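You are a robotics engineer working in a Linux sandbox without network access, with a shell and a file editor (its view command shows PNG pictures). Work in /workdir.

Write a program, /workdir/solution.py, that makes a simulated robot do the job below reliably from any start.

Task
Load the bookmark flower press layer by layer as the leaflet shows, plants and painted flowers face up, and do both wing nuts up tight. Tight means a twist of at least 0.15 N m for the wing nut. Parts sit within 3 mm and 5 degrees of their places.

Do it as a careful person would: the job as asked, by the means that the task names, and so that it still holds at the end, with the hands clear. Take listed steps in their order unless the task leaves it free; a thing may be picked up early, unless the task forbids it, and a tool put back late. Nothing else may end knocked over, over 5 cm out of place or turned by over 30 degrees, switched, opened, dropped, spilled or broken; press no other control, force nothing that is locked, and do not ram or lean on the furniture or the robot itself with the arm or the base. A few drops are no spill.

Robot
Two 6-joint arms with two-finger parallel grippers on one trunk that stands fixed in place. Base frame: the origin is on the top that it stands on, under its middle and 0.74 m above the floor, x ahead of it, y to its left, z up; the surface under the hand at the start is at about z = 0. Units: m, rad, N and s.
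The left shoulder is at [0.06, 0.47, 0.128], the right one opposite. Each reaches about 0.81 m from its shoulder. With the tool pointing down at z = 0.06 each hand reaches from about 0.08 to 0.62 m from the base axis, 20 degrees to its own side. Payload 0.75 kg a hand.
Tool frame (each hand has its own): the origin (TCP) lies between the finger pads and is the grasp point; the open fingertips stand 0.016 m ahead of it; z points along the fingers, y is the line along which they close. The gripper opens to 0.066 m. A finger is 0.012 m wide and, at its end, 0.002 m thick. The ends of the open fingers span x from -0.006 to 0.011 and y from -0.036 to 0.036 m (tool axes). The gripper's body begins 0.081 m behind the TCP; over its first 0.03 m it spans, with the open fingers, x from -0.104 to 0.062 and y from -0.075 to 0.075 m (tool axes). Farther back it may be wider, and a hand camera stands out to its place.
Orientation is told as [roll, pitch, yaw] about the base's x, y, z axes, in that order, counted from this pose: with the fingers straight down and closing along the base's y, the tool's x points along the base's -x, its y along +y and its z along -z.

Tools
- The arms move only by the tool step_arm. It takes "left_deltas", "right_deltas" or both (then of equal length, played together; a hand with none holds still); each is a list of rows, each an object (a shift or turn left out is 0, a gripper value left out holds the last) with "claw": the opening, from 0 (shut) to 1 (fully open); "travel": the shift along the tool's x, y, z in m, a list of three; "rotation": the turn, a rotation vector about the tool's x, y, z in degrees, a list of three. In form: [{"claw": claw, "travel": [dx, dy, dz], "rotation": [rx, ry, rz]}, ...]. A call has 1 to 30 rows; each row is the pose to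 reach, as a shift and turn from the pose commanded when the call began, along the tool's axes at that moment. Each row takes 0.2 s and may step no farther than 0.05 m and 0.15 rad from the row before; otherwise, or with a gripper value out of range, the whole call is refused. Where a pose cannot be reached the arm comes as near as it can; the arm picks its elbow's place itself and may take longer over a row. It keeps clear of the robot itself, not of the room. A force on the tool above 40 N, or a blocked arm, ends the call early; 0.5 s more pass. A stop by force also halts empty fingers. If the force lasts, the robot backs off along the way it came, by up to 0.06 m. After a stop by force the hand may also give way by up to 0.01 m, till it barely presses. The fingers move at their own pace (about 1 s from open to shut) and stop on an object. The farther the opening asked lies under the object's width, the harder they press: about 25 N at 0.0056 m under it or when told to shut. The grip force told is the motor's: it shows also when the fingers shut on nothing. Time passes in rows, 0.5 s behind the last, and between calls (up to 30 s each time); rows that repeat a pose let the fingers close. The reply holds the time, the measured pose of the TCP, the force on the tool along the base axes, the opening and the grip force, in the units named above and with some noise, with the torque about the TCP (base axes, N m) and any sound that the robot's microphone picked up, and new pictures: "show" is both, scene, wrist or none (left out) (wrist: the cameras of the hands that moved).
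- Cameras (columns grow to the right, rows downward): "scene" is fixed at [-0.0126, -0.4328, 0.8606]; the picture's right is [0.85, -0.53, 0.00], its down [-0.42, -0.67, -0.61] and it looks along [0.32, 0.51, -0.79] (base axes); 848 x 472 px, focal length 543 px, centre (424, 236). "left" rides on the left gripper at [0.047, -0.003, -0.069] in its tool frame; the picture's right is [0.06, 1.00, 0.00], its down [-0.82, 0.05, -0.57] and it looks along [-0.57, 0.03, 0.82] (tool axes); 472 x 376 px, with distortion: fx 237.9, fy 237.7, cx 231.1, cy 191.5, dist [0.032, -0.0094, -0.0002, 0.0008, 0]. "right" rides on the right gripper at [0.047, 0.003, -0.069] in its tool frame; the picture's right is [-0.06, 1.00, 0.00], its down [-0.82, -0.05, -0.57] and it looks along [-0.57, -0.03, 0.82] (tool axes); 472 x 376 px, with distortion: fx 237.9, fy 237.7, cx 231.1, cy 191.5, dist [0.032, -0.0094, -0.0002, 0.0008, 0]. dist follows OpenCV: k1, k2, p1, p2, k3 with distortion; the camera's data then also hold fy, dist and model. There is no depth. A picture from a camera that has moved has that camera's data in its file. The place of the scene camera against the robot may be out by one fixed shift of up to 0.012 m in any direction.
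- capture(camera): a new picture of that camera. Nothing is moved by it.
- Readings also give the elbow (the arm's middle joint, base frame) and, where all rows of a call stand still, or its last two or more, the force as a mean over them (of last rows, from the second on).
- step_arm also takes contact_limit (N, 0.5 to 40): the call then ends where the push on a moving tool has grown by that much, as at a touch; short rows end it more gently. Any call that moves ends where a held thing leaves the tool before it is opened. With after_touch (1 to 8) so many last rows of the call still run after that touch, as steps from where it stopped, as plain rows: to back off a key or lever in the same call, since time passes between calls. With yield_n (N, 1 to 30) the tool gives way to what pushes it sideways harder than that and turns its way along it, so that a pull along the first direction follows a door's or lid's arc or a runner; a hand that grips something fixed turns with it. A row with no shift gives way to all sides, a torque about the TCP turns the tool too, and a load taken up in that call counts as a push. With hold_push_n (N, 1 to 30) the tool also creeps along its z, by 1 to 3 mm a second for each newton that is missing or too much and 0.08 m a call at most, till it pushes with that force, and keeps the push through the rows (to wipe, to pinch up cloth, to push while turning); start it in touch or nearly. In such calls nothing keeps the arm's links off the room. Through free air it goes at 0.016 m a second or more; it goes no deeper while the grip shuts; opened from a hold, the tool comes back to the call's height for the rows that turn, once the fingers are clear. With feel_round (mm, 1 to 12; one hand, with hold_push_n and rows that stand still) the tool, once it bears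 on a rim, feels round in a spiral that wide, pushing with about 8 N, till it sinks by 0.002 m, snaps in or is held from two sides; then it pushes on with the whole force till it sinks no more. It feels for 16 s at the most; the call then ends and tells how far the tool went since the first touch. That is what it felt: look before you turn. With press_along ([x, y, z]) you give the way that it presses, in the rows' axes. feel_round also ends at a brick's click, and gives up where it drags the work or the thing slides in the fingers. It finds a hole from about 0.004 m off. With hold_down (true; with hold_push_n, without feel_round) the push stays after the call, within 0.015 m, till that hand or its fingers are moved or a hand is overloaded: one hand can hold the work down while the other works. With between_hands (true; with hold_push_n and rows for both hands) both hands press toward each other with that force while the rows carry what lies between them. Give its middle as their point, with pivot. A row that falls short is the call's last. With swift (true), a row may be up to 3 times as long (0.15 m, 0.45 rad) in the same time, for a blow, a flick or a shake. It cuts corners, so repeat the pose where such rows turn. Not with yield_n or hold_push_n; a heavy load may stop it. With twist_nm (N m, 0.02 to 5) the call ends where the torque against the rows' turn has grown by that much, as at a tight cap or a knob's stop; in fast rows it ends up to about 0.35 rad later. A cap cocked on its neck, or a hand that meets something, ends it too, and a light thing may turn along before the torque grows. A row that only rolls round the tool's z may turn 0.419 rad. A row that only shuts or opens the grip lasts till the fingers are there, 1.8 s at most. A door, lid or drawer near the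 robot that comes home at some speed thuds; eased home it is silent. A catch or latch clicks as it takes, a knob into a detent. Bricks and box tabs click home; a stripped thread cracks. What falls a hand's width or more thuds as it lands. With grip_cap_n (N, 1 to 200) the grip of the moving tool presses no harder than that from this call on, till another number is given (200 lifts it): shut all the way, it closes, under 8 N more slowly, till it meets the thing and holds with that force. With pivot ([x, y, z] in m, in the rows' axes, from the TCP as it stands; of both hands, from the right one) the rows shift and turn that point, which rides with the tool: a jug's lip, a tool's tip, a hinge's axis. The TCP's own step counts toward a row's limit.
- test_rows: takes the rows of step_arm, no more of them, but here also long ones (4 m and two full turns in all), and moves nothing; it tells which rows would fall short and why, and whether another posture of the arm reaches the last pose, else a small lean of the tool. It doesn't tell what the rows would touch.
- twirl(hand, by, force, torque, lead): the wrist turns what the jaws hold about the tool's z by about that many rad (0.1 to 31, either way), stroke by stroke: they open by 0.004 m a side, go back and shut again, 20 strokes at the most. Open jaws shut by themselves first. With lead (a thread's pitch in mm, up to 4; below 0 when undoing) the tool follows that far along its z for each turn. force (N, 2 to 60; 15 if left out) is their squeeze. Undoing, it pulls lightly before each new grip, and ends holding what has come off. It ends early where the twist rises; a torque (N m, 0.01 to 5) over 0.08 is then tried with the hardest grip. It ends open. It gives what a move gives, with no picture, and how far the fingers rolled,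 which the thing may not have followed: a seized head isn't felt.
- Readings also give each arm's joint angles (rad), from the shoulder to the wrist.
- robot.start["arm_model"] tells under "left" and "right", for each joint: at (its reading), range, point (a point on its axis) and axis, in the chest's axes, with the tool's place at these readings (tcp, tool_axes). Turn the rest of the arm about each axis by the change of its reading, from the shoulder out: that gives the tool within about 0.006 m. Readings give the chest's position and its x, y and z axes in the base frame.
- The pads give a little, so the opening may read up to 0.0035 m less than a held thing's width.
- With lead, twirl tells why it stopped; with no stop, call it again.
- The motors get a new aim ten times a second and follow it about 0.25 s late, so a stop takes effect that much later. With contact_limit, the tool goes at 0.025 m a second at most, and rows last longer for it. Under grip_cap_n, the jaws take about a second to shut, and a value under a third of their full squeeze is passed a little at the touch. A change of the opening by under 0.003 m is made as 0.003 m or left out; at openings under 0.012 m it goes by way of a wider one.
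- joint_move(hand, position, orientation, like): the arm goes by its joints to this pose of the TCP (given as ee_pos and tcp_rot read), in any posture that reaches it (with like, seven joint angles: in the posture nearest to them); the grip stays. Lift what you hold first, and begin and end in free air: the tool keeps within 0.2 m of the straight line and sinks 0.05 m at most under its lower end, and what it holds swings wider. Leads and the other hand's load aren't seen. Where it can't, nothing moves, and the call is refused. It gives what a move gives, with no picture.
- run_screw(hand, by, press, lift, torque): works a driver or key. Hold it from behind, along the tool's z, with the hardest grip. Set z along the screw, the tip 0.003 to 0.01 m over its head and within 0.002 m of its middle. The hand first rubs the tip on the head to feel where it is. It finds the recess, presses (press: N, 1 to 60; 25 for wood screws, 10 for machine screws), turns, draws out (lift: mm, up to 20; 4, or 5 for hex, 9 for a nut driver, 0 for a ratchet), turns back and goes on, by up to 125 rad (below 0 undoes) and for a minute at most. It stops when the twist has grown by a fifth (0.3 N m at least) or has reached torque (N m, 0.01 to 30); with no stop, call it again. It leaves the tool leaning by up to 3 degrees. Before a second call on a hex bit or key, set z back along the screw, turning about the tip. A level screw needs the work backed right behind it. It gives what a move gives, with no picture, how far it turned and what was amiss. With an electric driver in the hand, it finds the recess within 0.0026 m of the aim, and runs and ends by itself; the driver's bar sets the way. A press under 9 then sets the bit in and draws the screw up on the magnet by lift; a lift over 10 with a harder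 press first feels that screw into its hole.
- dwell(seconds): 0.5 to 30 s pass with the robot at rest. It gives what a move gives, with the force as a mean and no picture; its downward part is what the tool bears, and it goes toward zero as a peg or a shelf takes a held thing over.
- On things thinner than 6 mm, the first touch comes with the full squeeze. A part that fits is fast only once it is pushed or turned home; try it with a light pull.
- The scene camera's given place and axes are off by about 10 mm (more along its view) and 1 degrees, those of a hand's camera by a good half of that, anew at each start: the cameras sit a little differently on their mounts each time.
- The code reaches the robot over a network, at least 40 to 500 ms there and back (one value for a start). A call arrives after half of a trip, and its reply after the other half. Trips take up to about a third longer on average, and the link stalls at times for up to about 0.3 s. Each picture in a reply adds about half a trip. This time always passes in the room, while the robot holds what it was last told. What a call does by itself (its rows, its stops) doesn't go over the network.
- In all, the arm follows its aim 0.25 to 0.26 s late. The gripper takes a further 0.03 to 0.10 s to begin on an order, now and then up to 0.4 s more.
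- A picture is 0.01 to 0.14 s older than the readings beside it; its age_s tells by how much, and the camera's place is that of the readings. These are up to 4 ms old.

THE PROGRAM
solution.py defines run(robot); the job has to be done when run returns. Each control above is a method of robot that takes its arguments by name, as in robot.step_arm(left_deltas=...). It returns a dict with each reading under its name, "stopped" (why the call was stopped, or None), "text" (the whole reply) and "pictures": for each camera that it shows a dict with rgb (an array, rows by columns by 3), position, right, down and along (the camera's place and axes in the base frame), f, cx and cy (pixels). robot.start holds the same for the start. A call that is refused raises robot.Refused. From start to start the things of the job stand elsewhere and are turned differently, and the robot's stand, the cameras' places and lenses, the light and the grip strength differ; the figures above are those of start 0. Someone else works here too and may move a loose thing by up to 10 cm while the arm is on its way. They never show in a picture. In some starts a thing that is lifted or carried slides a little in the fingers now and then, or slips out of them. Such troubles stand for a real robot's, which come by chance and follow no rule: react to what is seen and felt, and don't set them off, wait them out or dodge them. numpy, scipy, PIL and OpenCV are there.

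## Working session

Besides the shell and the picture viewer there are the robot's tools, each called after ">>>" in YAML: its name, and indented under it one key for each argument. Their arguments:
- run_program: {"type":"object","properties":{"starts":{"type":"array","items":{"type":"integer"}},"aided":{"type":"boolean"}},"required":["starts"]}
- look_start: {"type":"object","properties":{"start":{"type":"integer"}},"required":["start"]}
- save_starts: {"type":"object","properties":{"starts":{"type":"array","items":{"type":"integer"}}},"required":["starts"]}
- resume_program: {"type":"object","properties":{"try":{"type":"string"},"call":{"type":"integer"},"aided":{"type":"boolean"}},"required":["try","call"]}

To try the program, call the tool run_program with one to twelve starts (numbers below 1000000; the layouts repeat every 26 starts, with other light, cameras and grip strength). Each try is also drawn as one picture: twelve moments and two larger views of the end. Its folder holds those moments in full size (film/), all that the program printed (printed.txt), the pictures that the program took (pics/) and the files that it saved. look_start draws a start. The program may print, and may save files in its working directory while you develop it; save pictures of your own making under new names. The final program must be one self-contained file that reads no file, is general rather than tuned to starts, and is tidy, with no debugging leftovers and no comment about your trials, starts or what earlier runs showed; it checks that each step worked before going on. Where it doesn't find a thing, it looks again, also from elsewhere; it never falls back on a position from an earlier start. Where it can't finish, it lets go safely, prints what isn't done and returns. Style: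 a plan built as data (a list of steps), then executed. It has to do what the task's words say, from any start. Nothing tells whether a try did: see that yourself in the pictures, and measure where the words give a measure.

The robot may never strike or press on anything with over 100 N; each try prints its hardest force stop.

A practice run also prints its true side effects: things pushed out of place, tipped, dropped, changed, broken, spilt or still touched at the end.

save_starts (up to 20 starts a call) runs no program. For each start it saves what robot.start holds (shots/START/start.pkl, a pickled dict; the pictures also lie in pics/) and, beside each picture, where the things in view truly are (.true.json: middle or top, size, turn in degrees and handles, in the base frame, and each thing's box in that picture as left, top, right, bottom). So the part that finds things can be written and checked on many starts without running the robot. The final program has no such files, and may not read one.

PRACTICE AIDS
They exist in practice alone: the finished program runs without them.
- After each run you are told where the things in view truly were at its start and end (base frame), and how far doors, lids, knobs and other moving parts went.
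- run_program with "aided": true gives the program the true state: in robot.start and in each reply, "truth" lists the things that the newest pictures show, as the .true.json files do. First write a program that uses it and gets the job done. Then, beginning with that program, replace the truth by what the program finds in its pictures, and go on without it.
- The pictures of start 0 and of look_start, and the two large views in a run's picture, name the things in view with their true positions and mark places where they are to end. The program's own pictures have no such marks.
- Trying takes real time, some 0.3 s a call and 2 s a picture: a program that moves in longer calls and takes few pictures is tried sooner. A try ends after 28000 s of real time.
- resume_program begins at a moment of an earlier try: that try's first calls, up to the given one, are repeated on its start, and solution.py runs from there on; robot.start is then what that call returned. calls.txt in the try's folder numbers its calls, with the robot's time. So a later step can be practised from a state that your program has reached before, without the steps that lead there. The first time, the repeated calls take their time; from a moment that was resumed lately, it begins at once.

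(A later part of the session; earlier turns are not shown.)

```bash
cd /workdir; cat src/a_geom.py src/b_view.py src/h_arm.py
```

```text
import copy
import itertools
import os
import pickle

import cv2
import numpy as np
from scipy import ndimage
from scipy.spatial.transform import Rotation


# ---------------------------------------------------------------- geometry

TOOL_DOWN = np.diag([-1.0, 1.0, -1.0])
FULL_GAP = 0.066
TIP = 0.016


def unit(v):
    v = np.asarray(v, float)
    return v / np.maximum(np.linalg.norm(v, axis=-1, keepdims=True), 1e-12)


def turn(vector):
    return Rotation.from_rotvec(vector).as_matrix()


def turn_of(matrix):
    return Rotation.from_matrix(matrix[:3, :3]).as_rotvec()


def frame(rotation=None, origin=(0.0, 0.0, 0.0)):
    pose = np.eye(4)
    if rotation is not None:
        pose[:3, :3] = rotation
    pose[:3, 3] = origin
    return pose


def flat_frame(x, y, z, yaw):
    return frame(turn([0.0, 0.0, yaw]), (x, y, z))


def shifted(pose, shift):
    return frame(pose[:3, :3], pose[:3, 3] + shift)


def inverse(pose):
    return frame(pose[:3, :3].T, -pose[:3, :3].T @ pose[:3, 3])


def apply(pose, points):
    return np.asarray(points, float) @ pose[:3, :3].T + pose[:3, 3]


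def nudged(pose, change):
    """The pose shifted by change[:3] and turned about its own origin by change[3:], in the outer axes."""
    return frame(turn(change[3:]) @ pose[:3, :3], pose[:3, 3] + change[:3])


def difference(pose, other):
    """The change that nudges other into pose."""
    return np.r_[pose[:3, 3] - other[:3, 3], turn_of(pose[:3, :3] @ other[:3, :3].T)]


def yaw_of(pose):
    return float(np.arctan2(pose[1, 0], pose[0, 0]))


def wrap(angle, period=2 * np.pi):
    return (angle + period / 2) % period - period / 2


def angle_between(a, b):
    return float(np.arccos(np.clip(unit(a) @ unit(b), -1.0, 1.0)))


def robust_fit(residuals, state, update, steps, scales, prior=None):
    """Gauss-Newton with a Cauchy loss; gives the state and its covariance.

    residuals(state) are the errors, update(state, change) moves the state, steps are small
    changes for the derivatives, scales are the loss widths of the successive rounds and
    prior(state) gives further errors, which are not made robust.
    """
    size = len(steps)
    normal = np.eye(size)
    for scale in scales:
        nearby = [update(state, change) for change in np.diag(steps)]
        error = residuals(state)
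        slope = np.stack([residuals(s) - error for s in nearby], 1) / steps
        weight = 1.0 / (1.0 + (error / scale) ** 2)
        normal = slope.T @ (slope * weight[:, None]) + 1e-9 * np.eye(size)
        pull = slope.T @ (weight * error)
        if prior is not None:
            error = prior(state)
            slope = np.stack([prior(s) - error for s in nearby], 1) / steps
            normal += slope.T @ slope
            pull += slope.T @ error
        state = update(state, -np.linalg.solve(normal, pull))
    return state, np.linalg.inv(normal)


POSE_STEPS = np.array([1e-5, 1e-5, 1e-5, 1e-4, 1e-4, 1e-4])


class Chain:
    """Kinematics of one arm, in the base frame."""

    JOINTS = [0, 1, 3, 4, 5, 6]

    def __init__(self, model, chest):
        self.home = np.array(model['at'])[self.JOINTS]
        self.limits = np.array(model['range'])[self.JOINTS]
        self.points = apply(chest, np.array(model['point'])[self.JOINTS])
        self.axes = unit(np.array(model['axis'])[self.JOINTS]) @ chest[:3, :3].T
        axes = Rotation.from_matrix(np.array(model['tool_axes']).T).as_matrix()
        self.tool = chest @ frame(axes, model['tcp'])

    def links(self, joints):
        """The tool's pose, and a point and the direction of each joint's axis."""
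        moved, lines = np.eye(4), []
        for point, axis, rotation in zip(self.points, self.axes, turn(self.axes * (joints - self.home)[:, None])):
            lines.append((apply(moved, point), moved[:3, :3] @ axis))
            moved = moved @ frame(rotation, point - rotation @ point)
        return (moved @ self.tool, *np.array(lines).transpose(1, 0, 2))

    def forward(self, joints):
        return self.links(joints)[0]

    def solve(self, target, joints):
        """The joints for a tool pose, searched from the given ones; None where there are none."""
        joints = np.array(joints, float)
        for _ in range(60):
            pose, points, axes = self.links(joints)
            slope = np.hstack([np.cross(axes, pose[:3, 3] - points), axes]).T
            error = difference(target, pose)
            if np.abs(error).max() < 2e-6:
                return joints
            change = slope.T @ np.linalg.solve(slope @ slope.T + 1e-6 * np.eye(6), error)
            joints += change * min(1.0, 0.35 / np.abs(change).max())
            joints[:5] = np.clip(joints[:5], self.limits[:5, 0], self.limits[:5, 1])
        return None


# ---------------------------------------------------------------- pictures

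class View:
    """One picture with its lens; pose is the camera's frame (right, down, along) on the mat."""

    def __init__(self, picture, tint=(1.0, 1.0, 1.0)):
        self.rgb = np.minimum(np.asarray(picture['rgb'])[..., :3] / tint, 255 / max(tint)).astype(np.float32)
        self.height, self.width = self.rgb.shape[:2]
        self.focal = np.array([picture['f'], picture.get('fy', picture['f'])], float)
        self.centre = np.array([picture['cx'], picture['cy']], float) - 0.5
        self.dist = np.array(picture.get('dist', np.zeros(5)), float)
        axes = np.array([picture['right'], picture['down'], picture['along']], float).T
        self.told = frame(Rotation.from_matrix(axes).as_matrix(), picture['position'])
        self.pose = self.told
        self.hidden = np.zeros((self.height, self.width), np.uint8)

    def copy(self):
        twin = copy.copy(self)
        twin.hidden = self.hidden.copy()
        return twin

    def _distort(self, xy):
        k1, k2, p1, p2, k3 = self.dist
        x, y = xy[..., 0], xy[..., 1]
        r2 = np.minimum(x * x + y * y, 2.5)
        gain = 1 + r2 * (k1 + r2 * (k2 + r2 * k3))
        return np.stack([x * gain + 2 * p1 * x * y + p2 * (r2 + 2 * x * x),
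                         y * gain + p1 * (r2 + 2 * y * y) + 2 * p2 * x * y], -1)

    def pixels(self, points):
        """Where points given in the camera's frame show."""
        points = np.asarray(points, float)
        return self._distort(points[..., :2] / np.maximum(points[..., 2:], 1e-3)) * self.focal + self.centre

    def project(self, points):
        return self.pixels(apply(inverse(self.pose), points))

    def rays(self, pixels):
        """Directions in the camera's frame, with a depth of one."""
        seen = (np.asarray(pixels, float) - self.centre) / self.focal
        xy = seen.copy()
        for _ in range(5):
            xy += seen - self._distort(xy)
        return np.concatenate([xy, np.ones_like(xy[..., :1])], -1)

    def on_level(self, pixels, z):
        rays = self.rays(pixels) @ self.pose[:3, :3].T
        return self.pose[:3, 3] + rays * (z - self.pose[2, 3]) / np.minimum(rays[..., 2:], -1e-3)

    def inside(self, pixels, margin=2):
        return ((pixels >= margin) & (pixels <= [self.width - 1 - margin, self.height - 1 - margin])).all(-1)

    def clear(self, pixels):
        """Which pixels lie in the picture and are not hidden."""
        at = np.clip(np.round(pixels), 0, [self.width - 1, self.height - 1]).astype(int)
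        return self.inside(pixels) & (self.hidden[at[..., 1], at[..., 0]] == 0)

    def hide(self, outline, margin=3):
        corners = np.round(np.clip(outline, -3000, 3000)).astype(np.int32)
        cv2.fillPoly(self.hidden, [corners], 1)
        cv2.polylines(self.hidden, [corners], True, 1, 2 * margin)


def sample(image, pixels):
    """Bilinear reading of an image at pixel places of any shape."""
    where = [pixels[..., 1], pixels[..., 0]]
    if image.ndim == 2:
        return ndimage.map_coordinates(image, where, output=np.float32, order=1, mode='nearest')
    return np.stack([sample(image[..., k], pixels) for k in range(image.shape[2])], -1)


def blueness(rgb):
    return (rgb[..., 2] - rgb[..., 0]) / (rgb[..., 2] + rgb[..., 0] + 20.0)


def is_mat(rgb):
    return (blueness(rgb) > 0.2) & (rgb[..., 2] > 1.1 * rgb[..., 1]) & (rgb[..., 1] > 1.15 * rgb[..., 0])


def is_table(rgb):
    return (rgb[..., 1] > 1.07 * rgb[..., 0]) & (rgb[..., 1] > 1.0 * rgb[..., 2]) & (rgb[..., 2] > 0.75 * rgb[..., 1])


def colour_cast(picture):
    """By what factors a camera tints red, green and blue, told by the table's pale green."""
    red, green, blue = np.asarray(picture['rgb'], float)[..., :3].reshape(-1, 3).T
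    table = (red > 0.6 * green) & (red < 0.92 * green) & (blue > 0.65 * green) & (blue < 1.03 * green)
    table &= (green > 70) & (green < 250)
    if table.sum() < 2000:
        return np.ones(3)
    ratios = np.median(np.c_[red, green, blue][table] / green[table, None], 0)
    return np.clip(ratios / [0.8, 1.0, 0.88], 0.88, 1.12)


def line_points(view):
    """Points on the mat's thin pale lines, with the direction across the line at each."""
    image = view.rgb[..., 0] + 0.5 * view.rgb[..., 1]
    dx, dy, dxx, dxy, dyy = (ndimage.gaussian_filter(image, 1.2, order=order)
                             for order in ((0, 1), (1, 0), (0, 2), (1, 1), (2, 0)))
    bend = (dxx + dyy) / 2 - np.hypot((dxx - dyy) / 2, dxy)
    rows, cols = np.nonzero(bend < -1.3)
    at = rows, cols
    angle = 0.5 * np.arctan2(2 * dxy[at], dxx[at] - dyy[at]) + np.pi / 2
    across = np.stack([np.cos(angle), np.sin(angle)], 1)
    offset = -(dx[at] * across[:, 0] + dy[at] * across[:, 1]) / bend[at]
    points = np.stack([cols, rows], 1) + offset[:, None] * across
    keep = (np.abs(offset) < 0.55) & view.inside(points, 4) & (dxx[at] + dyy[at] - bend[at] > 0.4 * bend[at])
    points, across = points[keep], across[keep]
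    soft = cv2.GaussianBlur(view.rgb, (0, 0), 0.8)
    one, two = sample(soft, points + 4 * across), sample(soft, points - 4 * across)
    keep = (np.minimum(blueness(one), blueness(two)) > 0.17) & (np.minimum(one[:, 2], two[:, 2]) > 35)
    keep &= np.abs(one[:, 2] - two[:, 2]) < 0.12 * (one[:, 2] + two[:, 2])
    return points[keep], across[keep]


# ---------------------------------------------------------------- the arms

class Trouble(Exception):
    """A step did not work out; the message says how."""


TRAVEL_HEIGHT = 0.108


def tool_at(origin, heading, lean=0.0):
    """A tool pose with the fingers down and its camera looking toward heading; lean tips the fingers that way."""
    return frame(turn([0, 0, heading]) @ turn([0, -lean, 0]) @ TOOL_DOWN, origin)


class Arm:
    """One arm, moved in the mat's frame.

    Every picture of the grid refines a filter over the arm's place against the mat, the offsets of its
    joints and the seat of its camera, so that the readings give the true pose between pictures.
    """

    DRAG = np.array([0.003, 0.012, 0.005, 0.002, 0.003, 0.004])
    SCATTER = np.array([0.001, 0.002, 0.0015, 0.0025, 0.003, 0.002])
    SAG = np.array([0.0, -0.017, -0.007, 0.0, 0.0, 0.0])

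    def __init__(self, rig, hand):
        start = rig.robot.start
        self.rig, self.hand = rig, hand
        self.side = 1 if hand == 'left' else -1
        self.chain = Chain(start['arm_model'][hand], frame(np.array(start['chest axes']).T, start['chest position']))
        self.place = np.eye(4)
        self.offsets = np.zeros(6)
        self.mount = None
        self.cover = None
        self.tint = np.ones(3)
        self.sag = self.SAG.copy()
        self.adrift = False
        self.read(start)
        pose, _, axes = self.chain.links(self.joints)
        self.clockwise = np.sign(axes[5] @ pose[:3, 2])
        self.aim = self.joints + self.sag
        self.looked_from = self.joints

    def read(self, reply):
        self.told = frame(Rotation.from_euler('xyz', reply[self.hand + '_tcp_rot']).as_matrix() @ TOOL_DOWN,
                          reply[self.hand + '_ee_pos'])
        rough = np.array(reply[self.hand + '_joint angles'])[Chain.JOINTS]
        fine = self.chain.solve(self.told, rough)
        self.joints = fine if fine is not None and np.abs(fine - rough).max() < 0.012 else rough
        self.gap = reply[self.hand + '_finger_gap']
        self.force = np.array(reply[self.hand + '_contact_force'])
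        self.twist = -float(self.told[:3, 2] @ reply[self.hand + '_torque'])

    def pose_at(self, joints):
        return self.place @ self.chain.forward(joints + self.offsets)

    @property
    def pose(self):
        return self.pose_at(self.joints)

    def joints_for(self, target, near=None):
        """The readings at which the tool truly is at target; None where it can't be."""
        local = inverse(self.place) @ target
        if near is None:
            out = local[:2, 3] - self.chain.points[0, :2]
            swing = np.arctan2(out[1], out[0]) * self.chain.axes[0, 2]
            near = np.array([swing, 0.2, 1.5, 0.0, 1.4, 0.0])
        joints = self.chain.solve(local, near + self.offsets)
        return None if joints is None else joints - self.offsets

    def slack(self, target):
        """How far (rad) the joints stay from their ends and from a stretched elbow at target."""
        joints = self.joints_for(target)
        if joints is None:
            return -1.0
        joints[5] = wrap(joints[5])
        room = np.minimum(joints - self.chain.limits[:, 0], self.chain.limits[:, 1] - joints)
        return float(min(room.min(), joints[2] - 0.35, joints[4] - 0.25, 1.9 - abs(joints[3])))

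    def hull(self, target, gap):
        """Points over the fingers, the gripper and the forearm with the tool at target."""
        points = apply(target, np.vstack([finger_points(gap), BODY]))
        joints = self.joints_for(target)
        if joints is None:
            return points
        elbow, wrist = apply(self.place, self.chain.links(joints + self.offsets)[1][[2, 4]])
        forearm = np.linspace(elbow, wrist, 10)[:, None] + 0.035 * np.vstack([np.eye(3), -np.eye(3)])
        return np.vstack([points, forearm.reshape(-1, 3)])

    # ------------------------------------------------------------ seeing

    def picture(self, reply=None):
        if reply is None:
            reply = self.rig.call('capture', camera=self.hand)
        return View(reply['pictures'][self.hand], self.tint)

    def calibrate(self, reply):
        """Seats the camera by the fingertips and the arm by the mat; tells whether both were made out."""
        self.tint = colour_cast(reply['pictures'][self.hand])
        view = self.picture(reply)
        mount, mount_cover, share = fit_mount([(view, self.gap)], inverse(self.told) @ view.told)
        if share < 0.7:
            return False
        hide_fingers(view, mount, self.gap)
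        camera = Grid(view).first_fix(self.told @ mount)
        if camera is None:
            return False
        place = camera @ inverse(self.told @ mount)
        self.mount = mount
        self.place = flat_frame(0, 0, 0, yaw_of(place))
        self.place[:2, 3] = camera[:2, 3] - (self.place @ self.told @ mount)[:2, 3]
        self.cover = np.diag(np.square([0.03, 0.03, 0.002, 0.005, 0.005, 0.06,
                                        0.025, 0.015, 0.015, 0.035, 0.03, 0.05] + [0.0] * 6))
        self.cover[12:, 12:] = mount_cover
        self._absorb(camera, np.diag(np.square([0.002] * 3 + [0.005] * 3)))
        return True

    def _changed(self, change):
        return nudged(self.place, change[:6]), self.offsets + change[6:12], nudged(self.mount, change[12:])

    def _camera(self):
        """Where the filter puts the camera, and how that depends on the filter's state."""
        camera = self.pose @ self.mount
        columns = []
        for change in 1e-5 * np.eye(18):
            place, offsets, mount = self._changed(change)
            columns.append(difference(place @ self.chain.forward(self.joints + offsets) @ mount, camera) / 1e-5)
        return camera, np.array(columns).T

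    def _absorb(self, seen, noise):
        cover = self.cover
        change = np.zeros(18)
        for _ in range(3):
            camera, slope = self._camera()
            gain = cover @ slope.T @ np.linalg.inv(slope @ cover @ slope.T + noise)
            step = gain @ (difference(seen, camera) + slope @ change) - change
            self.place, self.offsets, self.mount = self._changed(step)
            change += step
        self.cover = (np.eye(18) - gain @ slope) @ cover

    def look(self, reply=None):
        """A new picture, with the camera's true pose."""
        view = self.picture(reply)
        hide_fingers(view, self.mount, self.gap)
        drift = 0.0004 + 0.001 * min(np.abs(self.joints - self.looked_from).max(), 1.0)
        self.looked_from = self.joints
        self.cover[6:12, 6:12] += drift ** 2 * np.eye(6)
        guess, slope = self._camera()
        doubt = slope @ self.cover @ slope.T
        seen, cover, count = Grid(view).locate(guess, 2 * np.sqrt(np.diag(doubt)) + ([0.003] * 3 + [0.012] * 3))
        noise = 0.5 * cover + np.diag(np.square([0.0001] * 3 + [0.0005] * 3))
        surprise = difference(seen, guess)
        odd = surprise @ np.linalg.solve(doubt + noise, surprise)
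        view.on_grid = count >= 150 and np.linalg.norm(surprise[:3]) < 0.022
        if view.on_grid:
            if odd > 30:
                self.cover[6:12, 6:12] += drift ** 2 * min(odd / 6, 100) * np.eye(6)
            self._absorb(seen, noise)
        view.pose = self.pose @ self.mount
        view.tool = self.pose
        trace('look', self.hand, 'n', count, 'surprise', surprise * 1e3, 'odd %.0f' % odd, 'tool', view.tool[:3, 3] * 1e3, view=view)
        return view

    # ------------------------------------------------------------ moving

    def spaced(self, aims):
        """The aims, with more put between those that lie too far apart for one row."""
        rows = [self.aim]
        for aim in aims:
            step = difference(self.chain.forward(aim), self.chain.forward(rows[-1]))
            most = 0.415 if np.array_equal(aim[:5], rows[-1][:5]) else 0.145
            count = int(max(np.linalg.norm(step[:3]) / 0.048, np.linalg.norm(step[3:]) / most)) + 1
            rows += list(np.linspace(rows[-1], aim, count + 1)[1:])
        return rows[1:]

    def send(self, aims, claw=None, claw_from=0, show=False, **options):
        """Plays rows of joint aims; raises Trouble where the arm is stopped or falls short."""
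        aims, reply = self.spaced(aims), None
        for first in range(0, len(aims), 30):
            origin = inverse(self.chain.forward(self.aim))
            rows = []
            for number, aim in enumerate(aims[first:first + 30], first):
                step = origin @ self.chain.forward(aim)
                rows.append({'travel': step[:3, 3].tolist(), 'rotation': np.degrees(turn_of(step)).tolist()})
                if claw is not None and number >= claw_from:
                    rows[-1]['claw'] = float(np.clip(claw / FULL_GAP, 0.0, 1.0))
            last = first + 30 >= len(aims)
            reply = self.rig.call('step_arm', show='wrist' if show and last else 'none',
                                  **{self.hand + '_deltas': rows}, **options)
            self.aim = aims[first:first + 30][-1]
            trace_joints(self, rows)
            short = [reply[key] for key in reply if 'out of reach' in key]
            if reply['stopped'] or short:
                for arm in self.rig.arms.values() if reply['stopped'] else [self]:
                    arm.aim, arm.adrift = arm.joints.copy(), True
                raise Trouble(f"the {self.hand} arm stopped: {reply['stopped'] or short[0]}")
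        return reply

    def path(self, targets, pace):
        """Readings along straight lines through the targets, a row apart."""
        joints, pose, rows = self.joints, self.pose, []
        for target in targets:
            goal = self.joints_for(target)
            if goal is not None:
                goal[5] = wrap(goal[5])
            if goal is None or abs(goal[5]) > self.chain.limits[5, 1] - 0.02:
                raise Trouble(f'the {self.hand} arm cannot reach {np.round(target[:3, 3], 3)}')
            swept = [self.pose_at(joints + (goal - joints) * k / 8) for k in range(9)]
            turned = max(np.linalg.norm(difference(a, b)[3:]) for a, b in zip(swept, swept[1:])) * 8
            count = int(np.ceil(max(np.linalg.norm(target[:3, 3] - pose[:3, 3]) / pace, turned / 0.115, 1)))
            for share in np.arange(1, count + 1) / count:
                between = joints + (goal - joints) * share
                on_line = frame(self.pose_at(between)[:3, :3], pose[:3, 3] + (target - pose)[:3, 3] * share)
                exact = self.joints_for(on_line, between)
                rows.append(between if exact is None else exact)
            joints, pose = goal, target
        return rows

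    def follow(self, rows, hold=1, **options):
        """Leads the joints through these readings, with their friction made up for."""
        before, aims = self.joints, []
        reached, way = before, np.zeros(6)
        for joints in rows:
            moving = np.abs(joints - reached) > 0.5 * self.SCATTER
            way = np.where(moving, np.sign(joints - reached), way)
            reached = np.where(moving, joints, reached)
            aims.append(reached + self.sag + way * self.DRAG)
        reply = self.send(aims + aims[-1:] * hold, **options)
        self.learn_sag(way, (self.joints - before) * way > 2 * self.SCATTER, 0.4)
        return reply

    def learn_sag(self, way, slid, rate):
        """Joints that have just slid show how far off their aim they balance."""
        self.sag += rate * slid * np.clip(self.aim - self.joints - way * self.DRAG - self.sag, -0.01, 0.01)

    def go(self, *targets, pace=0.035, **options):
        return self.follow(self.path(targets, pace), **options)

    def rise(self, height, **options):
        """Lifts the tool straight up till its point is at this height."""
        if self.pose[2, 3] < height - 0.004:
            return self.go(shifted(self.pose, [0, 0, height - self.pose[2, 3]]), **options)

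    def over_to(self, target, look=True, **options):
        """Goes to a pose by way of free air, and looks there."""
        if self.adrift:
            self.rise(TRAVEL_HEIGHT + 0.01, pace=0.015)
            self.reset_to(self.chain.forward(self.joints + self.SAG))
        height = max(TRAVEL_HEIGHT, min(target[2, 3], self.pose[2, 3]))
        stops = [shifted(pose, [0, 0, height - pose[2, 3]]) for pose in (self.pose, target) if pose[2, 3] < height - 0.004]
        if np.linalg.norm((target - self.pose)[:2, 3]) < 0.015 and np.linalg.norm(difference(target, self.pose)[3:]) < 0.2:
            stops = []
        return (self.go_and_look if look else self.go)(*stops, target, **options)

    def go_and_look(self, *targets, **options):
        return self.look(self.go(*targets, show=True, hold=2, **options))

    def grip(self, gap, **options):
        """Sets the fingers, with the joints aimed where they balance."""
        return self.send([self.joints + self.sag] * 3, claw=gap, claw_from=1, **options)

    @property
    def roll(self):
        """The last joint's angle, counted clockwise as seen from behind the tool."""
        return self.clockwise * self.joints[5]

    def roll_to(self, roll, pace, hold=2, **options):
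        """Turns the last joint alone; the fingers, if they are to be set, go first."""
        goal = np.r_[self.aim[:5], self.clockwise * roll]
        rows = np.linspace(self.aim, goal, int(np.ceil(abs(goal[5] - self.aim[5]) / pace)) + 1)
        return self.send(list(rows[0 if 'claw' in options else 1:]) + [goal] * hold, **options)

    def swivel(self, angle, about, pace, **options):
        """Turns the tool clockwise round an axis that lies this far along its x."""
        axis, aims = self.pose @ frame(None, (about, 0, 0)), []
        for step in np.linspace(0, angle, int(np.ceil(abs(angle) / pace)) + 1)[1:]:
            near = self.joints + np.r_[np.zeros(5), self.clockwise * step]
            joints = self.joints_for(axis @ flat_frame(0, 0, 0, step) @ frame(None, (-about, 0, 0)), near)
            aims.append(self.aim + (near if joints is None else joints) - self.joints)
        return self.send(aims + aims[-1:], **options)

    def bear_down(self, lead):
        """Aims the joints where they balance, but the shoulder this far (rad) beyond, to press lightly."""
        self.send([self.joints + self.sag + [0, lead, 0, 0, 0, 0]])

    def sunk(self, joints, points, height):
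        """The joints with the shoulder alone turned till the points are at this mean height."""
        joints = joints.copy()
        for _ in range(2):
            here, lower = (apply(self.pose_at(joints + [0, step, 0, 0, 0, 0]), points)[:, 2].mean() for step in (0, 1e-3))
            joints[1] += 1e-3 * (height - here) / (lower - here)
        return joints

    def misfit(self, joints, target, points, limits, above):
        """The errors of points riding with the tool, and of its lean and height, each over its limit."""
        wanted = apply(target, points)
        height = apply(self.pose_at(joints), points)[:, 2].mean() - wanted[:, 2].mean()
        if above:
            joints = self.sunk(joints, points, wanted[:, 2].mean())
        pose = self.pose_at(joints)
        errors = (apply(pose, points) - wanted) / [limits[0], limits[0], limits[1]]
        return errors, np.r_[difference(pose, target)[3:] / limits[2], (height - above) / (0.55 * above) if above else 0]

    def dip(self, points, height):
        """Lowers the points to a height by the shoulder alone, so that no other joint can slip them aside."""
        for extra in (0.0, 0.001, 0.002):
            start = self.joints
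            goal = self.sunk(start, points, height - extra)
            self.follow([start + (goal - start) * share for share in (0.25, 0.5, 0.75, 1.0)])
            if apply(self.pose, points)[:, 2].mean() < height + 0.0008:
                return

    def settle(self, target, points=((0, 0, TIP),), limits=(0.0006, 0.0015, 0.03), above=0.0, tries=24):
        """Nudges the sticky joints till the points are within the limits (sideways, in height, lean).

        With above, the tool stays about that far over the target, placed so that a dip will bring it there.
        """
        boost, asked = np.zeros(6), np.zeros(6)
        for attempt in range(tries + 1):
            errors, lean = self.misfit(self.joints, target, points, limits, above)
            worst = max(np.linalg.norm(errors[:, :2], axis=1).max(), np.abs(errors[:, 2]).max(), np.abs(lean).max())
            near = worst <= 1.0 + 0.07 * max(0, attempt - 6)
            if near or attempt == tries:
                trace('settle', attempt, 'worst %.2f' % worst)
                return near
            error = np.r_[errors.ravel(), lean]
            slope = np.array([np.concatenate(self.misfit(self.joints + step, target, points, limits, above), None)
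                              - error for step in 1e-5 * np.eye(6)]).T / 1e-5
            best, change = np.inf, None
            for chosen in map(np.array, itertools.product((False, True), repeat=6)):
                if chosen.any():
                    step = np.linalg.lstsq(slope[:, chosen], -error, rcond=None)[0]
                    cost = np.sum((error + slope[:, chosen] @ step) ** 2)
                    cost += np.sum((slope * self.SCATTER)[:, chosen] ** 2)
                    if cost < best:
                        best, change = cost, np.zeros(6)
                        change[chosen] = step
            way, before = np.sign(change), self.joints
            boost = np.where(way == asked, np.minimum(boost, 0.012), 0.0)
            aim = before + change + self.sag + way * (self.DRAG + boost)
            self.send([(self.aim + aim) / 2, aim])
            moved = (self.joints - before) * way
            boost = np.where(moved < 0.4 * np.abs(change), boost + 0.8 * self.SCATTER + 0.3 * np.abs(change), 0.0)
            asked = way
            self.learn_sag(way, moved > self.SCATTER, 0.3)

    def reset_to(self, told):
        """Goes by the joints to a pose as the readings give it, after which the aim is known exactly."""
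        angles = Rotation.from_matrix(told[:3, :3] @ TOOL_DOWN).as_euler('xyz')
        like = self.chain.solve(told, self.joints)
        self.adrift = False
        self.rig.call('joint_move', hand=self.hand, position=told[:3, 3].tolist(), orientation=angles.tolist(),
                      like=np.insert(self.joints if like is None else like, 2, 0.0).tolist())
        aim, self.sag = self.chain.solve(told, self.joints), self.SAG.copy()
        self.aim = self.joints + self.sag if aim is None else aim


class Rig:
    """The robot with both its arms."""

    def __init__(self, robot):
        self.robot = robot
        self.arms = {hand: Arm(self, hand) for hand in ('left', 'right')}

    def call(self, control, **arguments):
        try:
            reply = getattr(self.robot, control)(**arguments)
        except self.robot.Refused as refusal:
            raise Trouble(f'{control} was refused: {refusal}') from refusal
        for arm in self.arms.values():
            if arm.hand + '_ee_pos' in reply:
                arm.read(reply)
        record(control, arguments, reply)
        return reply
```

```bash
cd /workdir; cat src/m_job.py
```

```text
# ---------------------------------------------------------------- the workplace

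class Grasp:
    """A way to take a part: by which arm, with the tool where, and how wide the fingers open and close.

    Without a width, the part may come to sit in the fingers anyhow.
    """

    def __init__(self, arm, tool, part_pose, width, opening, cost=0.0):
        self.arm, self.tool, self.width, self.opening, self.cost = arm, tool, width, opening, cost
        self.held = inverse(tool) @ part_pose

    @property
    def holds(self):
        return abs(self.arm.gap - self.width + 0.001) < 0.0035 if self.width else self.arm.gap > 0.0015


class Bench:
    """What is known of the things on the table, and looking for them."""

    FIRST_LOOKS = [((0.24, 0.27, 0.22), -0.3), ((0.3, 0.24, 0.25), -0.4), ((0.24, 0.33, 0.2), -0.15)]
    SEARCH_LOOKS = [((-0.04, 0.13, 0.17), -1.57, -0.1), ((-0.13, 0.27, 0.22), 0.0, -0.3),
                    ((-0.19, 0.12, 0.2), -1.57, -0.35), ((-0.17, 0.1, 0.2), 0.0, -0.3),
                    ((-0.01, 0.33, 0.2), -1.57, -0.2), ((0.05, 0.12, 0.2), -1.57, -0.3),
                    ((-0.17, 0.3, 0.2), -1.57, -0.3), ((-0.02, 0.24, 0.22), 0.0, -0.3)]

    def __init__(self, robot):
        self.rig = Rig(robot)
        self.arms = list(self.rig.arms.values())
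        self.parts = []
        self.press = None
        self.stack = []
        self.washers = set()
        self.nuts = {}
        self.busy = set()
        self.carried = self.brought = None
        self.missed = []
        self.retrying = False

    @property
    def stack_top(self):
        return BASE_TOP + sum(SHAPES[kind].height for kind in self.stack)

    @property
    def top_layer(self):
        return self.stack[-1] if self.stack else 'base'

    def bolt(self, end):
        """The tip of the bolt at the left (1) or right (-1) end of the press."""
        return apply(self.press, [end * HOLE_SPAN / 2, 0, BOLT_TOP - BASE_TOP])

    def own_arm(self, end):
        return next(arm for arm in self.arms if arm.side == end)

    def calibrate(self):
        for arm in sorted(self.arms, key=lambda a: -a.side * a.told[1, 3]):
            for (x, y, z), lean in self.FIRST_LOOKS:
                arm.reset_to(tool_at((x, y * arm.side, z), 0.0, lean))
                reply = self.rig.call('capture', camera=arm.hand)
                if arm.calibrate(reply):
                    self.note(arm.look(reply))
                    break
            else:
                raise Trouble(f'the {arm.hand} camera does not make out the mat')

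    # ------------------------------------------------------------ sharing the space

    def rest(self, arm):
        arm.over_to(tool_at((-0.08, 0.36 * arm.side, 0.19), 0.0), look=False)
        self.busy.discard(arm)

    def use(self, arm):
        """Sends the other arm out of the way."""
        for other in self.arms:
            if other is not arm and (other in self.busy or abs(other.pose[1, 3]) < 0.33):
                self.rest(other)
        self.busy.add(arm)

    def press_block(self):
        """The base with what lies on it, but for the last two millimetres, which things on it may reach down to."""
        return Block(self.press, (*-BASE.half, -BASE_TOP), (*BASE.half, self.stack_top - BASE_TOP - 0.002))

    def over_press(self, points, margin):
        return (np.abs(apply(inverse(self.press), points)[..., :2]) < BASE.half + margin).all(-1)

    def headroom(self, points):
        """How far the points stay over the table, the mat and the press."""
        floor = np.where((np.abs(points[:, :2]) < MAT_HALF + 0.002).all(1), MAT_TOP, 0.0)
        if self.press is not None:
            floor[self.over_press(points, 0.001)] = self.stack_top
        return float((points[:, 2] - floor).min())

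    def blocks(self, arm, without=None):
        """The things to keep clear of."""
        blocks = [LEAFLET, Block(arm.place, (-0.047, -0.047, 0), (0.047, 0.047, 0.06)),
                  Block(arm.place, (-0.022, -0.022, 0), (0.022, 0.022, 1.0))]
        if self.press is not None and without != 'press':
            blocks.append(self.press_block())
            for end in (-1, 1):
                top = np.array([0.017, 0.017, 0.015] if end in self.nuts else [0.004, 0.004, 0.001])
                blocks.append(Block(frame(None, self.bolt(end)), (*-top[:2], -BOLT_TOP), top))
        return blocks + [Block(part.pose, *part.shape.box) for part in self.parts if part is not without]

    def clearance(self, arm, tool, gap, without=None):
        points = arm.hull(tool, gap)
        return min(block.distance(points) for block in self.blocks(arm, without))

    def strain(self, arm, tool, gap, without=None):
        """What it costs to have the tool at a pose: nothing in easy reach and in the clear, endless if impossible."""
        slack = arm.slack(tool)
        if slack < 0.08:
            return np.inf
        room = min(self.clearance(arm, tool, gap, without), apply(tool, BODY)[:, 2].min() - RAIL_TOP)
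        return 3 * max(0.0, 0.4 - slack) + 150 * max(0.0, 0.005 - room) if room > 0.001 else np.inf

    def misgivings(self, tool):
        """What it costs to try a grasp like one that has missed."""
        return sum(1.0 for pose in self.missed if (np.abs(difference(tool, pose)) < [0.008] * 3 + [0.15] * 3).all())

    # ------------------------------------------------------------ keeping track of things

    def loose(self, part):
        """Whether a sighting is of a loose part, not of the leaflet, the press or something on its bolts."""
        place, eye = part.pose[:3, 3], part.view.pose[:3, 3]
        if LEAFLET.distance(place[None]) < 0.005 or np.linalg.norm(place - eye) > 0.42:
            return False
        if self.press is None:
            return True
        sight = np.linspace(2 * place - eye, eye, 400)
        if part.shape in (WASHER, NUT):
            taken = self.washers if part.shape is WASHER else self.nuts
            seats = [np.r_[self.bolt(end)[:2], self.stack_top + 0.004] for end in taken]
        else:
            square = abs(wrap(yaw_of(part.pose) - yaw_of(self.press), np.pi)) < 0.1 and place[2] < BOLT_TOP - 0.002
            seats = [np.r_[self.press[:2, 3], self.stack_top]] * int(square)
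        if any(np.linalg.norm(sight - seat, axis=1).min() < 0.009 for seat in seats):
            return False
        return self.press_block().distance(np.linspace(part.middle, eye, 60)) > 0

    def note(self, view, kind=None):
        """Takes in the parts that a picture shows, in place of what was known of those spots."""
        finders = {'washer': [find_washers], 'wing nut': [find_nuts]}.get(kind, [find_slabs, find_washers])
        seen = [part for finder in finders for part in finder(view, (MAT_TOP + RAIL_TOP) / 2)]
        if self.press is None:
            self.press = next(find_presses(view, self.top_layer, self.stack_top), None)
        elif self.retrying:
            seen += [part for finder in finders for part in finder(view, BOARD_TOP)
                     if self.over_press(part.middle, 0.02) and all(np.linalg.norm(part.middle - other.middle) > 0.01 for other in seen)]
        seen = [part for part in seen if self.loose(part)]
        self.parts = seen + [old for old in self.parts if self.loose(old) and
                             all(np.linalg.norm((old.middle - new.middle)[:2]) > 0.015 for new in seen)]
        trace('noted', [(p.kind, np.round(p.pose[:3, 3] * 1e3).tolist()) for p in seen])
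        return seen

    def search(self, found, what):
        """Looks round with both hands till found() holds."""
        for (x, y, z), heading, lean in self.SEARCH_LOOKS:
            for arm in sorted(self.arms, key=lambda a: a not in self.busy):
                target = tool_at((x, y * arm.side, z), heading * arm.side, lean)
                if found():
                    return
                if arm.slack(target) > 0.1 and self.clearance(arm, target, FULL_GAP) > 0.01:
                    self.use(arm)
                    self.note(arm.over_to(target, claw=FULL_GAP), what)
        if not found():
            raise Trouble(f'no {what} is to be seen')

    def known(self, kind):
        self.search(lambda: any(part.kind == kind for part in self.parts), kind)
        return [part for part in self.parts if part.kind == kind]

    def find_press(self):
        self.search(lambda: self.press is not None, 'press')

    def see_press(self, view):
        """Measures the press anew by its top layer and its bolts; tells whether it was made out."""
        view = view.copy()
        for nut in self.nuts.values():
            NUT.hide(view, nut.pose)
        shape = THREADED_BOARD if self.washers else SHAPES[self.top_layer]
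        known = shifted(self.press, [0, 0, self.stack_top - BASE_TOP])
        top, top_share, _ = fit_outline([view], shape, known, ON_MAT * [0.5, 0.5, 1, 1, 1, 0.4], (8, 4, 2))
        if top_share < 0.6:
            wider = fit_outline([view], shape, known, ON_MAT, (24, 16, 8, 4, 2))
            top, top_share = max((top, top_share), wider[:2], key=lambda fit: fit[1])
        guess = flat_frame(*top[:2, 3], BASE_TOP, yaw_of(top))
        press, share, cover = fit_outline([view], Bolts(self.stack_top, self.washers), guess,
                                          ON_MAT * [0.12, 0.12, 1, 1, 1, 0.12], (3, 2, 1.5, 1.5))
        trace('press', top[:2, 3] * 1e3, '%.2f' % top_share, press[:2, 3] * 1e3, '%.2f %.2f' % (np.degrees(yaw_of(press)), share), np.sqrt(np.diag(cover))[[0, 1, 5]] * 1e3)
        if top_share < 0.4 or (share < 0.4 and not self.nuts):
            return False
        self.press = press if share >= 0.4 else guess
        for end, nut in self.nuts.items():
            nut.pose = frame(nut.pose[:3, :3], np.r_[self.bolt(end)[:2], nut.pose[2, 3]])
        return True

    def look_at_press(self, end=0):
        """A picture of the press from nearby, in which it is made out; searches where it has gone."""
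        for attempt in range(6):
            self.find_press()
            sides = [end] if end else [-1, 1]
            looks = [(arm, tool_at(self.press[:3, 3] * [1, 1, 0] + [0, 0.045 * side, 0.14 + 0.01 * attempt],
                                   -side * heading, -0.15))
                     for side in sides for arm in self.arms for heading in ((1.57, 0.8), (0.8, 0.0))[attempt % 2]]
            arm, tool = min(looks, key=lambda look: self.strain(*look, FULL_GAP) + 0.1 * (look[0] not in self.busy))
            self.use(arm)
            view = arm.over_to(tool, claw=FULL_GAP)
            if self.see_press(view):
                return view
            if attempt % 2:
                self.press = None
                self.note(view)
        raise Trouble('the press is not to be made out')

    def take_stock(self, kind, end):
        """After a mishap: forgets where the loose parts lay, and gives a new picture of the press."""
        self.parts = []
        view = self.look_at_press(end)
        self.note(view, kind)
        return view


# ---------------------------------------------------------------- layers and washers

class Loader(Bench):
    """Puts the flat parts over the bolts."""

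    GRIP = {STRIP: 12, BOARD: 25, WASHER: 25}
    ENTRY = 0.0045

    def seat(self, arm, shape, end, bottom):
        """The pose of a flat part over the bolts, with its underside at this height."""
        if shape is not WASHER:
            return shifted(self.press, [0, 0, bottom + shape.height - BASE_TOP]) @ flat_frame(0, 0, 0, (arm.side > 0) * np.pi)
        return flat_frame(*self.bolt(end)[:2], bottom + shape.height, -arm.side * np.pi / 4)

    def grasps(self, part, end):
        """The ways to take a flat part that let an arm both fetch it and put it over the bolts."""
        shape = part.shape
        if shape is WASHER:
            level = frame(turn(np.cross([0, 0, 1.0], part.pose[:3, 2])), part.pose[:3, 3])
            ways = [(level @ flat_frame(0, 0, 0, yaw), 0.0, 0.1 * abs(yaw)) for yaw in np.radians([0, 30, -30, 60, -60, 90, -90])]
            depth, opening = 0.005, 0.032
        else:
            offsets = (0.062, 0.075, 0.03) if shape is STRIP else (0.045, 0.062, 0.03, 0.08)
            ways = [(part.pose @ flat_frame(0, 0, 0, yaw), offset, 0.15 * rank)
                    for yaw in (0, np.pi) for rank, offset in enumerate(offsets)]
            depth, opening = 0.009, FULL_GAP
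        view = part.view.copy()
        shape.hide(view, part.pose, 2)
        for (pose, offset, cost), lean, arm in itertools.product(ways, (0.0, 0.2, 0.35), self.arms):
            tool = pose @ tool_at((-offset, 0, -depth), 0.0, lean) @ frame(None, (-0.003, 0, -TIP))
            tips = apply(tool, finger_points(opening, [0]))
            tool = shifted(tool, [0, 0, max(0.0, 0.0008 - self.headroom(tips))])
            grasp = Grasp(arm, tool, pose, 2 * shape.half[1], opening)
            low, high = (self.seat(arm, shape, end, z) @ inverse(grasp.held) for z in (self.stack_top, 0.1))
            swing = abs(wrap(yaw_of(low) - yaw_of(tool)))
            cost += lean + 0.1 * (arm not in self.busy) + max(0.0, swing - 1.2) + self.misgivings(tool)
            cost += 8 * cluttered(view, np.c_[tips[:, :2], np.full(len(tips), pose[2, 3] - 0.003)])
            yield cost, grasp, (tool, shifted(tool, [0, 0, 0.08]), low, high)

    def best_grasp(self, part, options):
        """The cheapest of the options whose poses are in easy reach and clear of other things."""
        best = None
        for cost, grasp, poses in sorted(options, key=lambda option: option[0]):
            if best is not None and cost >= best.cost:
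                break
            slack = 1.0
            for pose in poses:
                slack = min(slack, grasp.arm.slack(pose)) if slack > 0.08 else slack
            room = self.clearance(grasp.arm, grasp.tool, grasp.opening, part) if slack > 0.08 else 0.0
            grasp.cost = cost + 3 * max(0.0, 0.4 - slack) + 150 * max(0.0, 0.005 - room)
            if room > 0.001 and (best is None or grasp.cost < best.cost):
                best = grasp
        return best

    def go_over(self, kind, end):
        """Brings a hand over a part of this kind, checks that it is still there, and gives the grasp for it."""
        for _ in range(8):
            choices = [(self.best_grasp(part, self.grasps(part, end)), part) for part in self.known(kind)]
            choices = [choice for choice in choices if choice[0] is not None]
            if not choices:
                raise Trouble(f'the {kind} lies where no hand can take it')
            grasp, part = min(choices, key=lambda c: c[0].cost - end * c[1].pose[1, 3])
            arm = grasp.arm
            self.use(arm)
            self.parts.remove(part)
            view = arm.over_to(shifted(grasp.tool, [0, 0, 0.08]), claw=grasp.opening)
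            seen = [new for new in self.note(view, kind)
                    if new.kind == kind and np.linalg.norm((new.pose - part.pose)[:3, 3]) < 0.012]
            grasp = seen and self.best_grasp(seen[0], [o for o in self.grasps(seen[0], end) if o[1].arm is arm])
            if not grasp:
                continue
            pose = grasp.tool @ grasp.held
            closer = arm.over_to(shifted(grasp.tool, [0, 0, 0.024]))
            if fit_outline([closer], part.shape, pose, ON_MAT, (5, 2))[1] > 0.5:
                pose, _ = fit_lying([view, closer], part.shape, pose)
                grasp.tool = pose @ inverse(grasp.held)
                trace('grasp', kind, arm.hand, pose[:3, 3] * 1e3, np.degrees(yaw_of(pose)), 'held', grasp.held[:3, 3] * 1e3, 'cost %.2f' % grasp.cost)
                self.parts.remove(seen[0])
                return grasp
        raise Trouble(f'the {kind} is not where it was seen')

    def close_on(self, grasp, force):
        """Lowers the open fingers round a part and shuts them."""
        arm, pose = grasp.arm, grasp.tool @ grasp.held
        tips = finger_points(grasp.opening, [0])[[1, 7]]
        self.missed.append(grasp.tool)
        arm.settle(shifted(grasp.tool, [0, 0, 0.02]), tips, (0.0015, 0.004, 0.04))
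        arm.go(shifted(grasp.tool, [0, 0, 0.001]), pace=0.006)
        arm.settle(grasp.tool, tips, (0.001, 0.0008, 0.04), tries=6)
        if (apply(arm.pose, tips) - apply(grasp.tool, tips))[:, 2].mean() > 0.0025:
            raise Trouble('the fingers do not get down round the part')
        arm.grip(0.0, grip_cap_n=force)
        trace('gripped', arm.gap, 'off', difference(arm.pose, grasp.tool) * 1e3)
        grasp.held = inverse(arm.pose) @ pose
        if not grasp.holds:
            raise Trouble('the fingers did not close on the part')
        self.missed.pop()

    def see_held(self, grasp, shape, view):
        """Measures anew how a part sits in the fingers, since it may have slid."""
        if not grasp.holds:
            raise Trouble('the part has slipped out of the fingers')
        held, share = fit_held(view, shape, grasp.held)
        trace('held', difference(held, grasp.held) * 1e3, '%.2f' % share)
        if share < 0.5:
            if grasp.width:
                raise Trouble('the part in the fingers is not to be made out')
            return 0.0
        moved = np.abs(apply(held, shape.holes) - apply(grasp.held, shape.holes)).max()
        grasp.held = held
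        return moved

    def thread(self, grasp, shape, end):
        """Lowers a held part till the bolts are in its holes."""
        arm = grasp.arm

        def tool(bottom):
            return self.seat(arm, shape, end, bottom) @ inverse(grasp.held)

        for _ in range(6):
            if shape is WASHER and abs(grasp.held[0, 2]) > 0.35 + abs(grasp.tool[2, 0]):
                raise Trouble('the washer has tipped in the fingers')
            aside = [0, 0, 0.03] if shape is WASHER else [-0.06, 0, 0.012]
            view = arm.over_to(shifted(tool(BOLT_TOP + 0.01), aside))
            self.see_held(grasp, shape, view)
            shape.hide(view, view.tool @ grasp.held)
            if not self.see_press(view):
                raise Trouble('the press is not where it was')
            arm.go(shifted(tool(BOLT_TOP + 0.01), [0, 0, aside[2]]))
            self.see_held(grasp, shape, arm.go_and_look(tool(BOLT_TOP + 0.007), pace=0.008))
            for _ in range(3):
                mouths = apply(grasp.held, shape.mouths())
                arm.settle(tool(BOLT_TOP - 0.001), mouths, (0.0005, 0.0015, 0.035), above=0.005)
                if self.see_held(grasp, shape, arm.look()) < 0.0006:
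                    break
            arm.dip(mouths, BOLT_TOP - self.ENTRY)
            self.see_held(grasp, shape, arm.look())
            errors = apply(arm.pose @ grasp.held, shape.mouths()) - apply(tool(BOLT_TOP) @ grasp.held, shape.mouths())
            trace('entry', errors.ravel() * 1e3, 'pitch %.2f' % grasp.held[0, 2], arm.force)
            if errors[:, 2].max() < -0.0018 and np.linalg.norm(errors[:, :2], axis=1).max() < 0.0045:
                return
            arm.rise(arm.pose[2, 3] + 0.012, pace=0.004)
        raise Trouble('the holes do not go over the bolts')

    def lower(self, grasp, shape, end):
        """Slides a part down the bolts till the fingers all but touch the stack, and lets it go."""
        arm = grasp.arm
        entered = self.seat(arm, shape, end, BOLT_TOP) @ inverse(grasp.held)
        if shape is WASHER:
            entered = shifted(arm.pose, ((entered - arm.pose) @ grasp.held)[:3, 3])
        lowest = min(apply(entered, finger_points(grasp.width, [0]))[:, 2].min(), BOLT_TOP)
        final = shifted(entered, [0, 0, self.stack_top + 0.0015 - lowest])
        way = arm.pose[2, 3] - final[2, 3]
        for left in np.linspace(way, 0, int(np.ceil(way / 0.013)) + 1)[1:]:
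            arm.go(shifted(final, [0, 0, left]), pace=0.003)
            trace('lower', difference(arm.pose, final) * 1e3, arm.force)
        arm.grip(grasp.opening)

    def push_home(self, end):
        """Strokes down, with a fingertip on each side of the bolt, a washer that hangs on it; gives a new picture."""
        arm = self.own_arm(end)

        def tool(height):
            return tool_at((*self.bolt(end)[:2], height), -end * np.pi / 4) @ frame(None, (-0.003, 0, -TIP))

        self.use(arm)
        arm.over_to(tool(BOLT_TOP + 0.015), claw=0.013)
        arm.settle(tool(BOLT_TOP + 0.012), limits=(0.001, 0.003, 0.05), tries=8)
        arm.go(tool(self.stack_top + WASHER.height + 0.001), pace=0.002)
        trace('pushed home', difference(arm.pose, tool(self.stack_top + WASHER.height)) * 1e3, arm.force)
        arm.grip(0.032)
        return arm.go_and_look(tool(TRAVEL_HEIGHT - TIP), pace=0.015)

    def put_back(self, grasp):
        """Lays a held part down where it was taken from."""
        grasp.arm.over_to(shifted(grasp.tool, [0, 0, 0.02]), look=False)
        grasp.arm.go(shifted(grasp.tool, [0, 0, 0.001]), pace=0.004)

    def lies_in_place(self, view, kind, end):
        """Whether a picture shows the part flat on the stack, round the bolts."""
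        shape = SHAPES[kind]
        wanted = self.seat(self.arms[0], shape, end, self.stack_top)
        pose, share, _ = fit_outline([view], shape, wanted, ON_MAT * [0.1, 0.1, 1, 1, 1, 0.1], (4, 3, 2, 1.5))
        errors = apply(pose, shape.holes) - apply(wanted, shape.holes)
        trace('in place?', errors.ravel() * 1e3, '%.2f' % share, shape is WASHER or (slab_kind(view, pose), is_grained(view, pose)))
        if np.abs(errors).max() > 0.0035:
            return False
        if shape is WASHER:
            return share > 0.5
        return share > 0.35 and slab_kind(view, pose) == kind and not (kind == 'card' and is_grained(view, pose))

    def count_in(self, view, kind, end):
        """Counts a part as done if it lies in its place, a washer also after some help; tells whether it does."""
        if kind == 'washer' and not self.lies_in_place(view, kind, end):
            view = self.push_home(end)
        if not self.lies_in_place(view, kind, end):
            return False
        if kind == 'washer':
            self.washers.add(end)
        else:
            self.stack.append(kind)
        self.see_press(view)
        return True

    def lay(self, kind, end):
        """Puts a layer over both bolts, or a washer over the bolt at this end."""
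        if self.retrying and self.count_in(self.take_stock(kind, end), kind, end):
            return
        shape = SHAPES[kind]
        self.find_press()
        grasp = self.go_over(kind, end)
        arm = grasp.arm
        self.close_on(grasp, self.GRIP[shape])
        self.carried = grasp
        self.see_held(grasp, shape, arm.go_and_look(shifted(arm.pose, [0, 0, 0.025]), pace=0.008))
        self.thread(grasp, shape, end)
        self.carried = None
        self.lower(grasp, shape, end)
        view = arm.go_and_look(shifted(arm.pose, [0, 0, TRAVEL_HEIGHT - arm.pose[2, 3]]), pace=0.015)
        if not self.count_in(view, kind, end):
            raise Trouble(f'the {kind} does not lie in its place')
```

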